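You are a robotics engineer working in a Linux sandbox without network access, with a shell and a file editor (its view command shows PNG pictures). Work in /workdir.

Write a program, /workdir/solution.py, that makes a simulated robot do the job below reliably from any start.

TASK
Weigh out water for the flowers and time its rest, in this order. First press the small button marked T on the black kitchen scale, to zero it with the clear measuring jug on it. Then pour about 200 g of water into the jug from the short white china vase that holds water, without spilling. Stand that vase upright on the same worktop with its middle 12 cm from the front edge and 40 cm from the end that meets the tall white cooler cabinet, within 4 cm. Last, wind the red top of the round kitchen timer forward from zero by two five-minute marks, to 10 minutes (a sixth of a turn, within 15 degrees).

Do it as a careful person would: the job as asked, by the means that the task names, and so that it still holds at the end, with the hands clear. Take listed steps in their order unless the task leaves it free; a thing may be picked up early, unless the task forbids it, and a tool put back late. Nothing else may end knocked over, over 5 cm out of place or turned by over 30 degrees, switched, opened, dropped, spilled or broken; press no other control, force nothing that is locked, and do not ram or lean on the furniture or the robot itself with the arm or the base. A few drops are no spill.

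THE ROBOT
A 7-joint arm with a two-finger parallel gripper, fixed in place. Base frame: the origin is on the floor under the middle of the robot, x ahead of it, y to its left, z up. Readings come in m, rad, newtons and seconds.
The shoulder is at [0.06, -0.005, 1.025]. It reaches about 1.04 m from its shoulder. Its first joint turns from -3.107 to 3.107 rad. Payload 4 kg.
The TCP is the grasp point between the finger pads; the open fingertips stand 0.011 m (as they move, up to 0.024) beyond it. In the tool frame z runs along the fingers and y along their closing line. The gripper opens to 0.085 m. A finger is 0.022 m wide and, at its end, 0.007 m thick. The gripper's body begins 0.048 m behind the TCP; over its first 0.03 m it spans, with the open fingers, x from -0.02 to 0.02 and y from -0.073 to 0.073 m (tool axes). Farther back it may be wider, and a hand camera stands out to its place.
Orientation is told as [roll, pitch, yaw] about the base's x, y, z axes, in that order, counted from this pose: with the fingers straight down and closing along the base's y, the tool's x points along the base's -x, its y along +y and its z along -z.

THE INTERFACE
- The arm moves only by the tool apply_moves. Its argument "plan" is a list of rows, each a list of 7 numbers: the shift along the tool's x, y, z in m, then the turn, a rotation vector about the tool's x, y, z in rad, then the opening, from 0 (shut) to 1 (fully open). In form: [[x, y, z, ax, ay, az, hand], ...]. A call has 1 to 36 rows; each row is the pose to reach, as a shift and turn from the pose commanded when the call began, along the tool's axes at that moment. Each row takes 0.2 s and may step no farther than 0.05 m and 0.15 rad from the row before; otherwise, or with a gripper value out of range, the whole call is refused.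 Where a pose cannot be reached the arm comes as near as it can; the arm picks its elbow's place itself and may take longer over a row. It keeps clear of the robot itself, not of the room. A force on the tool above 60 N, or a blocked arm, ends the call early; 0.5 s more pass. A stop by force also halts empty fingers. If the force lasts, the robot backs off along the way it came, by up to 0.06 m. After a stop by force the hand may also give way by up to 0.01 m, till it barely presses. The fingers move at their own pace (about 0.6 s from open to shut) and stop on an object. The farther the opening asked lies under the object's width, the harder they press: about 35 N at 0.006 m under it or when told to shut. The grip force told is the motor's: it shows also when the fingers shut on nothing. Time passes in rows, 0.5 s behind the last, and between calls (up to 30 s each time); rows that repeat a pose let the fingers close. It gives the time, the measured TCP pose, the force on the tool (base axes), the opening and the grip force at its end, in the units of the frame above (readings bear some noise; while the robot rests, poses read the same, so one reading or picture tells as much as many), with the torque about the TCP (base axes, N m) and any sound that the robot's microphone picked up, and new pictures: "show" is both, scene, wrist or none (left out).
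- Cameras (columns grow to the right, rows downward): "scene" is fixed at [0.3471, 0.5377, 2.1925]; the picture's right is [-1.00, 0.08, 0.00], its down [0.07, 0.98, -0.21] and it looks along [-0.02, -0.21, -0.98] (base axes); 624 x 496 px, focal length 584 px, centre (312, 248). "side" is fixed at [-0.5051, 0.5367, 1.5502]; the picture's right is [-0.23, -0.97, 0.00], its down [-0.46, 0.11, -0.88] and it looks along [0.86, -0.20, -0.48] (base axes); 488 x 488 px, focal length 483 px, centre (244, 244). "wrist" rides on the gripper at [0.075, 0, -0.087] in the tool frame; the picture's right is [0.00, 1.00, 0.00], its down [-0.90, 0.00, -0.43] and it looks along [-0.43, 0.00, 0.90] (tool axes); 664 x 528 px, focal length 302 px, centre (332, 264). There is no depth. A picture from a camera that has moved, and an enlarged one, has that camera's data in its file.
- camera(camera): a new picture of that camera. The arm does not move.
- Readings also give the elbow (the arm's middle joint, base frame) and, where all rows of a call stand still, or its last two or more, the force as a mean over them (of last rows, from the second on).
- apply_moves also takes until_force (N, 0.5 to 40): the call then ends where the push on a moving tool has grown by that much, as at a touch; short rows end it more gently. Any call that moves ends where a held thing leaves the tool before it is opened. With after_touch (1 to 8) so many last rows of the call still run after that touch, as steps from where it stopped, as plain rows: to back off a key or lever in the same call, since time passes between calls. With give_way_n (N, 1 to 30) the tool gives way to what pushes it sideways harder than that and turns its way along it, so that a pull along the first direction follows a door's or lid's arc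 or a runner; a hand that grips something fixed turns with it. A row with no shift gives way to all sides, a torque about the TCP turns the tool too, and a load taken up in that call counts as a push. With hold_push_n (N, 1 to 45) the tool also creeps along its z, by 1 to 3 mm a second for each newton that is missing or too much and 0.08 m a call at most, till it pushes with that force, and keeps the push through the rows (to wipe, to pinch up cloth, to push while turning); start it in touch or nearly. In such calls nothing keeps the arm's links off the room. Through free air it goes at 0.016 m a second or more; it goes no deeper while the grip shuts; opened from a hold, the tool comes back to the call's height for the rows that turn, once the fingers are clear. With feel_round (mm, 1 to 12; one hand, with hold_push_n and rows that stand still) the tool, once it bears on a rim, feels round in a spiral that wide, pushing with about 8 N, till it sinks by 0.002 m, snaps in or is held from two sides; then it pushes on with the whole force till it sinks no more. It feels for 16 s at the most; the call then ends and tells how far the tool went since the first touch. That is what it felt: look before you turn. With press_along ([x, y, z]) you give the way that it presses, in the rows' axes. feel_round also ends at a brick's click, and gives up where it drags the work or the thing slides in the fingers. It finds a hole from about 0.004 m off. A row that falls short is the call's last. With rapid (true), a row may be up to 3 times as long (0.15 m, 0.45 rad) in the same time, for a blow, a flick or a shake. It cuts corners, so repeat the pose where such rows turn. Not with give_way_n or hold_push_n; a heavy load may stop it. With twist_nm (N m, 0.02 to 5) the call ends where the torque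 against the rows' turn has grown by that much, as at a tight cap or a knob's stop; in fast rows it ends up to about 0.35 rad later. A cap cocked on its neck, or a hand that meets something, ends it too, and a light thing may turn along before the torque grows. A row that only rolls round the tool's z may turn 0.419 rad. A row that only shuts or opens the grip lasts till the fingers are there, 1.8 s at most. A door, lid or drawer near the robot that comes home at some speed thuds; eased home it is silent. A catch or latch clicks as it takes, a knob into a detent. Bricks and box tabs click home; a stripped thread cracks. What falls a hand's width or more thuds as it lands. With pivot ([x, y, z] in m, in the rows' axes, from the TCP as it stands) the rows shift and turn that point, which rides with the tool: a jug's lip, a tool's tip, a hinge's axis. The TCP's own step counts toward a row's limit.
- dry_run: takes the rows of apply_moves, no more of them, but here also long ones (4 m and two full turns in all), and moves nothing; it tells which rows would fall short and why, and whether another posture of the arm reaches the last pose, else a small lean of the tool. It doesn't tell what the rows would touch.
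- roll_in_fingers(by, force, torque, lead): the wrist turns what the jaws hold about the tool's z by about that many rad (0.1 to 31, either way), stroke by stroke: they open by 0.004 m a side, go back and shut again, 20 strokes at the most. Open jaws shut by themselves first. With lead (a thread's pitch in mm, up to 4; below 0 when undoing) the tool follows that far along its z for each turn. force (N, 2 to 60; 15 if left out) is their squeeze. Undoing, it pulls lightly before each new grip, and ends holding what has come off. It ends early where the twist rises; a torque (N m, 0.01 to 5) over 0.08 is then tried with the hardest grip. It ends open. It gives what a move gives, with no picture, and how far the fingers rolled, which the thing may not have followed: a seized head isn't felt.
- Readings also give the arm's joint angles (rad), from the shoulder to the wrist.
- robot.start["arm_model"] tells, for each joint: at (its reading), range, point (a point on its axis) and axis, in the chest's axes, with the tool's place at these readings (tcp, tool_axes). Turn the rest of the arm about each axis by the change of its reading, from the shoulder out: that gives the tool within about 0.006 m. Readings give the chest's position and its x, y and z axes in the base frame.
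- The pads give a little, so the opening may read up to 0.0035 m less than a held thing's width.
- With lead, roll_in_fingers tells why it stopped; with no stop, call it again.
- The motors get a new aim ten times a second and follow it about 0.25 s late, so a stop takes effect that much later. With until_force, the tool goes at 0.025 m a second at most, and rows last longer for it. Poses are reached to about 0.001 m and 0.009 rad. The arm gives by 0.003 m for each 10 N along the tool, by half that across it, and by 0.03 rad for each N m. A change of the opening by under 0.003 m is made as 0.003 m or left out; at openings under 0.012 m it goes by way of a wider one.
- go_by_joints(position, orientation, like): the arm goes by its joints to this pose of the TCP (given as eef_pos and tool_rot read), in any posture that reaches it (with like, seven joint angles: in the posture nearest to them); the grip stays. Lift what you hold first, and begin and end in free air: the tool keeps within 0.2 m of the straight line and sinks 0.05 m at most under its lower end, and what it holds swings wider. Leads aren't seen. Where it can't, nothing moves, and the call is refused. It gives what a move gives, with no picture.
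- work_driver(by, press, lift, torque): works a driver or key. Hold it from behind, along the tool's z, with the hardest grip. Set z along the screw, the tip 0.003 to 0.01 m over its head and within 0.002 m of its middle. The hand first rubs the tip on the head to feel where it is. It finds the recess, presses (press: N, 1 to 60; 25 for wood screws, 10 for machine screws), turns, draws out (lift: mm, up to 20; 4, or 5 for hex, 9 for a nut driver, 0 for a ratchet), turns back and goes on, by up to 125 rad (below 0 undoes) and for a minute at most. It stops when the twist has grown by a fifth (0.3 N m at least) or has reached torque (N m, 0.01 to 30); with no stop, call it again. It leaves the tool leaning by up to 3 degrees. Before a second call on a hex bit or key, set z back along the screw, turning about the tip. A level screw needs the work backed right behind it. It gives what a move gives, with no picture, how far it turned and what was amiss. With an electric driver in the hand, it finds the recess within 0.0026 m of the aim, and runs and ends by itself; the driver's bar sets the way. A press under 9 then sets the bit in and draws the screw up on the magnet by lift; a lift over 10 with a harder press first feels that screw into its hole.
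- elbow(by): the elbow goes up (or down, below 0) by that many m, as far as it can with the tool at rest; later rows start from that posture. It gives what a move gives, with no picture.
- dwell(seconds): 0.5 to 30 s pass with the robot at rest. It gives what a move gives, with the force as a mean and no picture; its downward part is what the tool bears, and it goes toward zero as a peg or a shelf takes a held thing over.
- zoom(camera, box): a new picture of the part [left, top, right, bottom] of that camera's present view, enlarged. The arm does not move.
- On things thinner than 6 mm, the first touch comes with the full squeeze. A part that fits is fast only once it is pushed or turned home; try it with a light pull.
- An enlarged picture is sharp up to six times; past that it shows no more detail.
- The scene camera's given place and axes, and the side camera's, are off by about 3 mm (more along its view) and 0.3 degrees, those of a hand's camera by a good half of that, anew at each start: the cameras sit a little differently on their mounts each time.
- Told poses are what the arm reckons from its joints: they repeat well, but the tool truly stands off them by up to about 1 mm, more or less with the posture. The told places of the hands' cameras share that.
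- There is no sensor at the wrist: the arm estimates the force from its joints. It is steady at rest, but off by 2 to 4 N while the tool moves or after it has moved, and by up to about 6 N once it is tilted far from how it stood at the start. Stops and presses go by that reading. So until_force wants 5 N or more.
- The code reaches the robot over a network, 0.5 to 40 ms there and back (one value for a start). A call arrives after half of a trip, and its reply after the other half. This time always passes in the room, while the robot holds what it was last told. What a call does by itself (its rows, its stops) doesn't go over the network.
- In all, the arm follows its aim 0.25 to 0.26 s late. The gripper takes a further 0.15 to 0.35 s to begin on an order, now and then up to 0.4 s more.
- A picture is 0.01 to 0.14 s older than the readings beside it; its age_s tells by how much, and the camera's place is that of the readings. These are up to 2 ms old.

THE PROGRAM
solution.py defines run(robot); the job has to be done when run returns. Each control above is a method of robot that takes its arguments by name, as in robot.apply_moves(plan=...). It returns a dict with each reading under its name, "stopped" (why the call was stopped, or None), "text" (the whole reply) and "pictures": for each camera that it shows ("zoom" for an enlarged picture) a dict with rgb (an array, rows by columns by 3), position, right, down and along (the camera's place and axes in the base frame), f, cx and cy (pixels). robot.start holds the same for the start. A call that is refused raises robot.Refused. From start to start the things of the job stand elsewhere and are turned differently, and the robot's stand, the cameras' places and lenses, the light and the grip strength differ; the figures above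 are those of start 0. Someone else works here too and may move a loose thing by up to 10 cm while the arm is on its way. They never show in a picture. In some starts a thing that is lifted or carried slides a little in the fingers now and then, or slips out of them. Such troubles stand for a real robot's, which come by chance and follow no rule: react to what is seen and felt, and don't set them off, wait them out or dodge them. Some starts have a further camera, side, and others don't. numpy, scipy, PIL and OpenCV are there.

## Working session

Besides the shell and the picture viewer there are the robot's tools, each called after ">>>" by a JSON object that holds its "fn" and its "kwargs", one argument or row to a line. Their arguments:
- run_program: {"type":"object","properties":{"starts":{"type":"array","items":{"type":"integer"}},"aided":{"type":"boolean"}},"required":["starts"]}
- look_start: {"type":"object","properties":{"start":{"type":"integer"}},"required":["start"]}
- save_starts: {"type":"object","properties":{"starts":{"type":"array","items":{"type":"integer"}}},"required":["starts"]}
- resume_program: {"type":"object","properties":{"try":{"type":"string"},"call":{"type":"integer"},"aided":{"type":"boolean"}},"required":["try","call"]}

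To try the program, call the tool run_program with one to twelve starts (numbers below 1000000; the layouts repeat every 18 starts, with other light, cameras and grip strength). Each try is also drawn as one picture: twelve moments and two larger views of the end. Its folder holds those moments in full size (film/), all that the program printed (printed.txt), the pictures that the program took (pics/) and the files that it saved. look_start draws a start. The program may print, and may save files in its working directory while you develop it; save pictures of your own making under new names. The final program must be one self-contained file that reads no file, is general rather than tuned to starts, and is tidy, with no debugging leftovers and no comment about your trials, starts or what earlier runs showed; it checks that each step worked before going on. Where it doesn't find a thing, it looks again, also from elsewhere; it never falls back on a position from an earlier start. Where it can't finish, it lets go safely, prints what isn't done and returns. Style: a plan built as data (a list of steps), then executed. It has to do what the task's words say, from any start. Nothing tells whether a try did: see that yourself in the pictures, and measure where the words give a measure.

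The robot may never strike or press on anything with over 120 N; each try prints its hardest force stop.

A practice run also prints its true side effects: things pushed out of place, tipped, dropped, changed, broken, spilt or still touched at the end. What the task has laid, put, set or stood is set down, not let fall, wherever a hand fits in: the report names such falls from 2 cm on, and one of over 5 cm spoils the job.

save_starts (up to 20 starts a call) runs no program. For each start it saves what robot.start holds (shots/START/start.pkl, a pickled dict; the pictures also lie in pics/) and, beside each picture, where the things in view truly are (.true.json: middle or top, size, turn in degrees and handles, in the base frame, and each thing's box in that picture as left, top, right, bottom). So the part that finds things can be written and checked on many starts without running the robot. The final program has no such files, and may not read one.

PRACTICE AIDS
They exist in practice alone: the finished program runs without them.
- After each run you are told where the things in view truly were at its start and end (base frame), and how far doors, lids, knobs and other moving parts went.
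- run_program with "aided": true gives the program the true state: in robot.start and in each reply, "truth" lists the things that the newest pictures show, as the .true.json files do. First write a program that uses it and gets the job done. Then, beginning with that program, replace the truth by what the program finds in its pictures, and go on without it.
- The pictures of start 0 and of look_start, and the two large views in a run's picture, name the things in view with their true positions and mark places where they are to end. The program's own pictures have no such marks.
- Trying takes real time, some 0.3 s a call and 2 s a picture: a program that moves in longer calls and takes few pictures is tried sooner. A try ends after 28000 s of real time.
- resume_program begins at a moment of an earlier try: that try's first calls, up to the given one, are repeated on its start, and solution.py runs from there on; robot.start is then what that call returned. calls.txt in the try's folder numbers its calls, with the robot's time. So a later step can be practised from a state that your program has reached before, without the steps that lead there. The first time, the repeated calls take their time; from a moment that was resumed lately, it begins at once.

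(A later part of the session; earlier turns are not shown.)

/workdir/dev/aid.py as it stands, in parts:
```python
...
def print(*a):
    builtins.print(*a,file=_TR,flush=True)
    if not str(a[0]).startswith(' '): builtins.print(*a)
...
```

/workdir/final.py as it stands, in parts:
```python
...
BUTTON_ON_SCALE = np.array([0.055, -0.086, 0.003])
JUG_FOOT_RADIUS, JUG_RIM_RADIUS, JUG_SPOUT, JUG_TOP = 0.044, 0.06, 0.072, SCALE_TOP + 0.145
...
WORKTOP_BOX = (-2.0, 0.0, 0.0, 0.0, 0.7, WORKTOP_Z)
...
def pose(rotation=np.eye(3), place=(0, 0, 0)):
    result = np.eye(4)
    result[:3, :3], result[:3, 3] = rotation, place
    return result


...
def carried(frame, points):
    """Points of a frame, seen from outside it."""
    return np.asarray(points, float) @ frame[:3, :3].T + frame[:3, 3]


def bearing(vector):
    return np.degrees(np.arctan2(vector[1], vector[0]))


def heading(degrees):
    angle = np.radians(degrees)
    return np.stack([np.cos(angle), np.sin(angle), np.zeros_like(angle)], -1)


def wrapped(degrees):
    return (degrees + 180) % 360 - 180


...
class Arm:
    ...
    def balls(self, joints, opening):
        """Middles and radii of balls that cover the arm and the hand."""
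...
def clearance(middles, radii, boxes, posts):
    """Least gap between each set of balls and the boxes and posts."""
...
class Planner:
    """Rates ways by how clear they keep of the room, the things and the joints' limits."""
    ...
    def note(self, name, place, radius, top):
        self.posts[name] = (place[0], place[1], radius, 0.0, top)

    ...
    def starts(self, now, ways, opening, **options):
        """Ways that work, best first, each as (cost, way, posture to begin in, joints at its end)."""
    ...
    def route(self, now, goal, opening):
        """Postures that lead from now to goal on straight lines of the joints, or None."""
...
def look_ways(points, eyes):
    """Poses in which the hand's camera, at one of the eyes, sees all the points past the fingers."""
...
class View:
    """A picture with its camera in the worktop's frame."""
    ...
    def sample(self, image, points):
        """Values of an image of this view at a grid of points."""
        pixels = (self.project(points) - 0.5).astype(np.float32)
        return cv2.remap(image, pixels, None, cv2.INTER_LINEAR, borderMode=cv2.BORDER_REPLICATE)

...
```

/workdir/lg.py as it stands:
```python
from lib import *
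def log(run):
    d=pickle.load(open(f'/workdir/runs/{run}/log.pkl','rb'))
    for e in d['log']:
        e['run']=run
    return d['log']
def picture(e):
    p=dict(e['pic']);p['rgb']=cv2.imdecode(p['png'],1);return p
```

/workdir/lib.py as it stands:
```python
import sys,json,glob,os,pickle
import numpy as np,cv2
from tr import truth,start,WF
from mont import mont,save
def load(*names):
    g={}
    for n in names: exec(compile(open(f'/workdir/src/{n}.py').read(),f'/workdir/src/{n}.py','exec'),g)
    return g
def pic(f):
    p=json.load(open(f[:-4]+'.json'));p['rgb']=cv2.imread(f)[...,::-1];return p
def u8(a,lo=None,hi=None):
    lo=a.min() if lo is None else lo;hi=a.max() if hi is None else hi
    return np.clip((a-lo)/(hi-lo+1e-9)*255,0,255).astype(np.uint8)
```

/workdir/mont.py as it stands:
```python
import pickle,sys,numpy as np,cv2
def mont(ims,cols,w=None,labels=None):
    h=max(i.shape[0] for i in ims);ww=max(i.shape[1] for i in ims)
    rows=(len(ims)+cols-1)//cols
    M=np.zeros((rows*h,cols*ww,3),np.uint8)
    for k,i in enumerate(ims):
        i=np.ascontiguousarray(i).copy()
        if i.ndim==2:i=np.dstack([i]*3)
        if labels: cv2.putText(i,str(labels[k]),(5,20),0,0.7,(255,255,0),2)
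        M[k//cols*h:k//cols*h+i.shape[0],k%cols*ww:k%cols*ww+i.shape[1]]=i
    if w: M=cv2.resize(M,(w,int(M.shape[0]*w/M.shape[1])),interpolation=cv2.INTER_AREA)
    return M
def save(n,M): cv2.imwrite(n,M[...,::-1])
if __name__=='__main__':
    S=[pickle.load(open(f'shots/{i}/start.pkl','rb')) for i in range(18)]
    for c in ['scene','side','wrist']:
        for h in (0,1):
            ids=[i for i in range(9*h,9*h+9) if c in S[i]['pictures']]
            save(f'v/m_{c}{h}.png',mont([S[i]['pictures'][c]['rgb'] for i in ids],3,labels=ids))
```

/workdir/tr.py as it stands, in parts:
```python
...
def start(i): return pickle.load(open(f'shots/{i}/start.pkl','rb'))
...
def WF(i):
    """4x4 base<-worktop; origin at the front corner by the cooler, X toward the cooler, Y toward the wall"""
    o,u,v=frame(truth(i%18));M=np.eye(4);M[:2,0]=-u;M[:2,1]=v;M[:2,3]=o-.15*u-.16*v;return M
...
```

View /workdir/v/a.png

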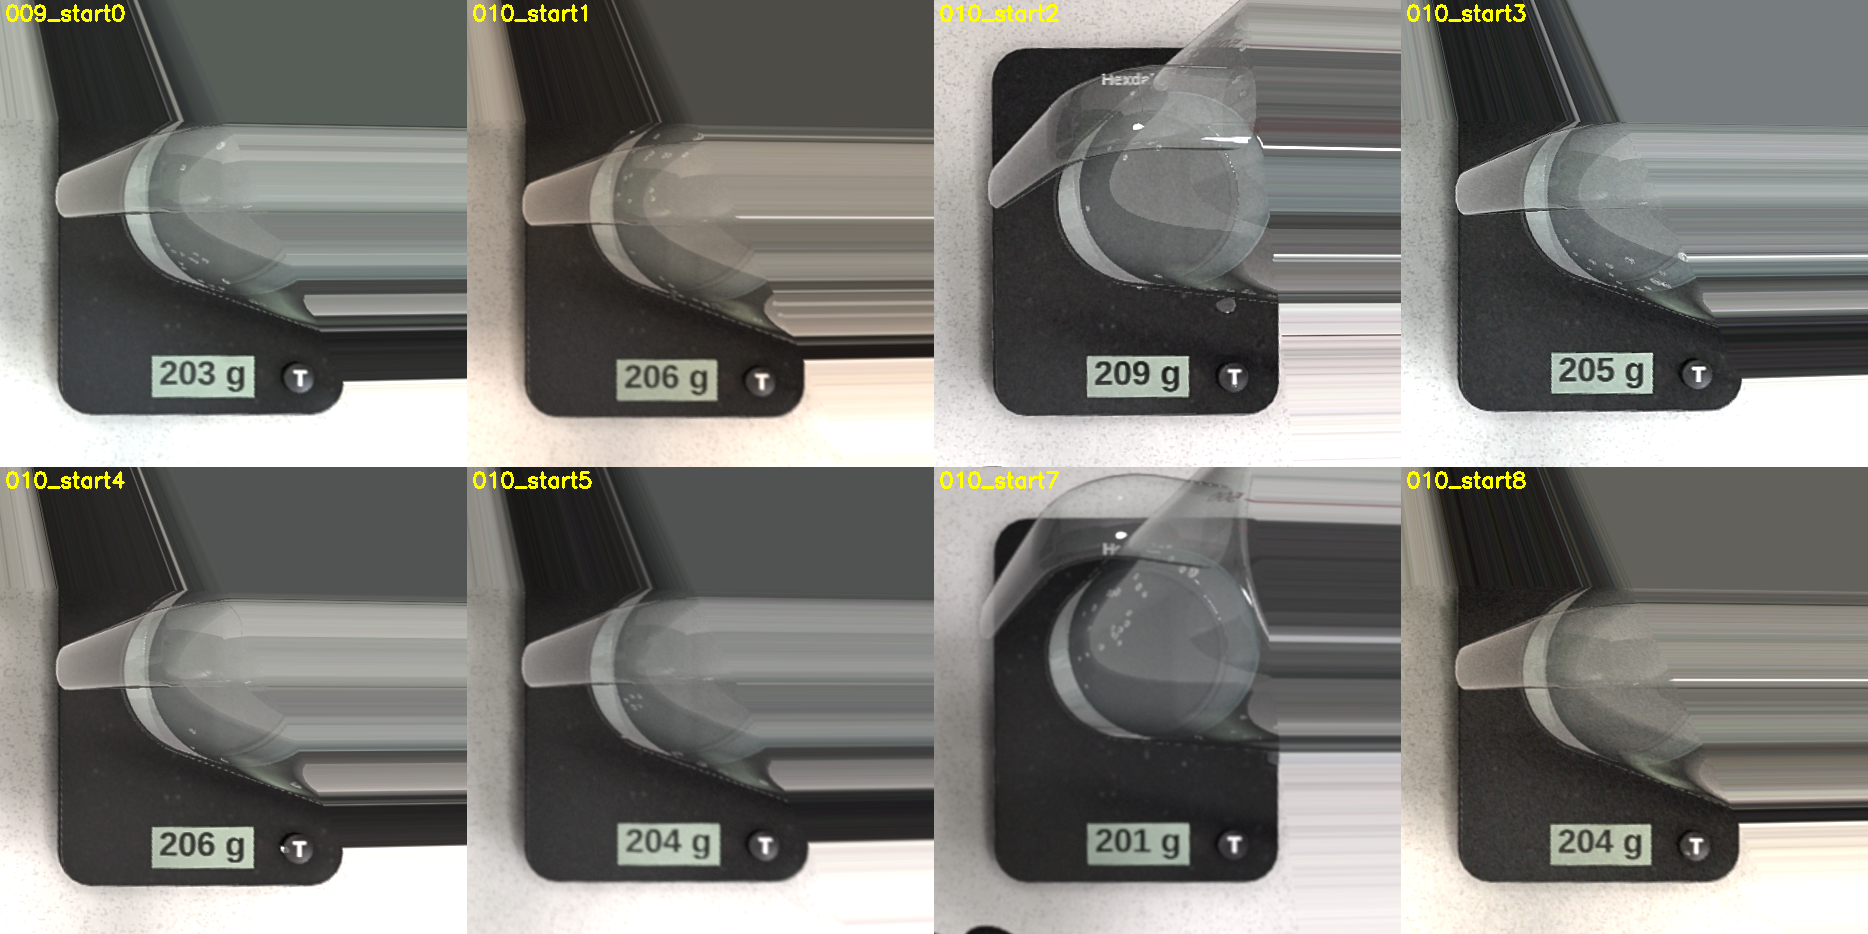

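```bash
cd /workdir; cat > t.py <<'E'
from lib import *
globals().update(load('a_head','b_plan','b2_ways'))
np.set_printoptions(precision=3,suppress=True,linewidth=150)
for i,q0 in ((6,None),(4,[1.44,0.56,0.19,0.87,0.02,1.49,-0.52])):
    st=start(i);P=Planner(st,np.linalg.inv(WF(i)));q=np.array(q0 or st['joint angles'])
    sc=pose(place=[-.15,.16,.928]);P.note('jug',[-.15,.16],.06,1.073)
    if i==6: ways=look_ways(carried(sc,[BUTTON_ON_SCALE,[0,.08,0],[-.08,-.09,0]]),[[-.15,.07,1.26]])
    else: ways=look_ways([-.657,.209,.944],[[*(np.array([-.657,.209])+.22*heading(s)[:2]),1.22] for s in(-120,-90,-60)])
    o=P.starts(q,ways,.085);print(i,q,len(o))
    boxes=[*P.boxes.values(),(*WORKTOP_BOX[:5],JUG_TOP)]
    for c,w,f,l in o[:8]:
        print(round(c,2),f,P.route(q,f,.085),[round(float(clearance(*P.arm.balls((q+(f-q)*s)[None],.085),boxes,list(P.posts.values()))[0]),3) for s in np.linspace(0,1,7)])
E
python3 t.py
```

```text
6 [-1.866 -0.513 -1.218  1.571 -0.487  1.74  -2.536] 58
0.88 [-0.091  0.308  0.011  1.207 -0.348  1.569  1.401] None [0.013, -0.01, -0.021, -0.013, 0.036, 0.083, 0.068]
0.89 [-0.277  0.324 -0.273  1.199 -0.253  1.545  1.326] None [0.013, -0.01, -0.021, -0.013, 0.037, 0.089, 0.068]
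0.91 [-0.475  0.365 -0.6    1.191 -0.125  1.526  1.227] None [0.013, -0.011, -0.019, -0.009, 0.046, 0.102, 0.068]
0.96 [-0.737  0.533 -1.204  1.18   0.212  1.533  0.964] None [0.013, -0.015, -0.02, 0.016, 0.087, 0.096, 0.068]
0.98 [ 0.296  0.33   0.603  1.223 -0.535  1.641  1.552] None [0.013, -0.012, -0.019, -0.006, 0.045, 0.084, 0.068]
1.02 [-0.35   0.165 -0.411  1.411 -0.172  1.321  0.759] None [0.013, -0.007, -0.02, -0.021, -0.003, 0.037, 0.068]
1.02 [-0.56   0.122 -0.842  1.49   0.097  1.221 -0.017] None [0.013, -0.006, -0.019, -0.018, -0.015, 0.021, 0.058]
1.03 [-0.123  0.147 -0.13   1.419 -0.231  1.331  0.809] None [0.013, -0.006, -0.019, -0.02, -0.004, 0.033, 0.062]
4 [ 1.44  0.56  0.19  0.87  0.02  1.49 -0.52] 129
0.57 [ 1.84  -0.313  0.447  2.064  0.271  0.674 -0.206] None [0.036, 0.001, -0.021, -0.027, -0.013, 0.013, 0.04]
0.6 [ 1.495 -0.273  0.218  2.058  0.048  0.653  0.017] None [0.036, 0.008, -0.015, -0.018, -0.008, 0.013, 0.04]
0.62 [ 1.453 -0.27   0.188  2.058  0.023  0.652  0.043] None [0.036, 0.008, -0.014, -0.017, -0.008, 0.014, 0.04]
0.63 [ 2.011 -0.277  0.945  1.968 -0.346  0.859  0.968] None [0.036, 0.001, -0.021, -0.026, -0.001, 0.046, 0.04]
0.64 [ 1.227 -0.134  0.367  1.955 -0.634  0.983  1.251] None [0.036, 0.013, -0.006, -0.018, -0.005, 0.027, 0.04]
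0.64 [ 1.194 -0.131  0.34   1.955 -0.64   0.987  1.257] None [0.036, 0.013, -0.006, -0.017, -0.004, 0.026, 0.04]
0.68 [ 0.934 -0.118  0.115  1.948 -0.681  1.014  1.298] None [0.036, 0.013, -0.006, -0.013, -0.0, 0.024, 0.04]
0.71 [ 1.225 -0.259  0.027  2.053 -0.107  0.656  0.174] None [0.036, 0.008, -0.013, -0.013, -0.003, 0.014, 0.04]
```

```bash
cd /workdir; cat >> t.py <<'E'
    goal=o[0][2];now=q;self=P;opening=.085;posts=list(P.posts.values())
    vias = now + (goal - now) * self.random.uniform(0.1, 0.9, (240, 1))
    vias += self.random.normal(0, 1, vias.shape) * self.random.uniform(0.05, 0.45, (240, 1))
    gaps = np.array([clearance(*self.arm.balls(end + (vias - end) * share, opening), boxes, posts) for end in (now, goal) for share in np.linspace(0, 1, 12)]).reshape(2, 12, -1)
    wanted = np.minimum(gaps[:, :1] + np.linspace(0, 0.06, 12)[:, None], 0.035)
    lack = np.maximum(wanted - gaps, 0).max((0, 1));k=lack.argmin();print(np.sort(lack)[:10]);print(gaps[:,:,k])
    m,r=P.arm.balls(now[None],.085)
    print({n:round(float(clearance(m,r,[b],[])[0]),3) for n,b in P.boxes.items()},{n:round(float(clearance(m,r,[],[b])[0]),3) for n,b in P.posts.items()})
E
python3 t.py | grep -v None
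```

```text
6 [-1.866 -0.513 -1.218  1.571 -0.487  1.74  -2.536] 58
[0.048 0.048 0.048 0.049 0.049 0.049 0.05  0.051 0.051 0.051]
[[ 0.013 -0.002 -0.013 -0.018 -0.009 -0.002  0.016  0.041  0.07   0.101  0.124  0.129]
 [ 0.068  0.04   0.046  0.067  0.077  0.092  0.114  0.134  0.134  0.133  0.131  0.129]]
{'wall': 0.626, 'wall cupboard': 0.306, 'cupboard light': 0.341, 'cupboard handles': 0.278, 'cooler': 0.223, 'cooler handle': 0.249, 'tap': 0.617} {'kettle': 0.43, 'kettle handle': 0.399, 'mast': 0.053, 'head': 0.013, 'jug': 0.182}
4 [ 1.44  0.56  0.19  0.87  0.02  1.49 -0.52] 129
[0.041 0.041 0.048 0.049 0.049 0.049 0.05  0.05  0.05  0.05 ]
[[ 0.036  0.031  0.026  0.022  0.018  0.016  0.014  0.013  0.013  0.014  0.015  0.016]
 [ 0.04   0.034  0.019  0.005 -0.002 -0.004 -0.006  0.    -0.004 -0.005  0.003  0.016]]
{'wall': 0.337, 'wall cupboard': 0.112, 'cupboard light': 0.133, 'cupboard handles': 0.152, 'cooler': 0.474, 'cooler handle': 0.47, 'tap': 0.304} {'kettle': 0.462, 'kettle handle': 0.433, 'mast': 0.042, 'head': 0.036, 'jug': 0.39}
```

```bash
cd /workdir; python3 - <<'E'
from lg import *
globals().update(load('a_head','c0_view'))
ims=[];L=[];strips=[]
for r in ['009_start0']+[f'010_start{i}' for i in (1,2,3,5,7,8)]:
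    es=[e for e in log(r) if e['cam']=='wrist' and e['kind']=='zoom' and e['opening']>.08]
    for e in es:
        Wi=np.linalg.inv(e['to_base']);v=View(picture(e),Wi);d=carried(Wi,e['all']['dial']['centre'])
        ims.append(cv2.resize(picture(e)['rgb'],(310,310)));yaw=e['all'].get('kitchen timer',{}).get('yaw',999)-bearing(e['to_base'][:,0])
        L.append(f"{r[-1]} {e['all']['dial']['now']:.0f} y{wrapped(yaw):.0f} e{bearing(v.eye-d):.0f}")
        a=bearing(v.eye-d)+np.arange(-80,80,.4);z=np.arange(.972,.91,-.00025)
        P=d*[1,1,0]+.031*heading(a)[None]+z[:,None,None]*Z
        strips.append(u8(v.sample(v.rgb,P),0,200))
save('v/a.png',mont(ims,6,labels=L));save('v/b.png',mont(strips,4,labels=L))
E
```

```text
(no output)
```

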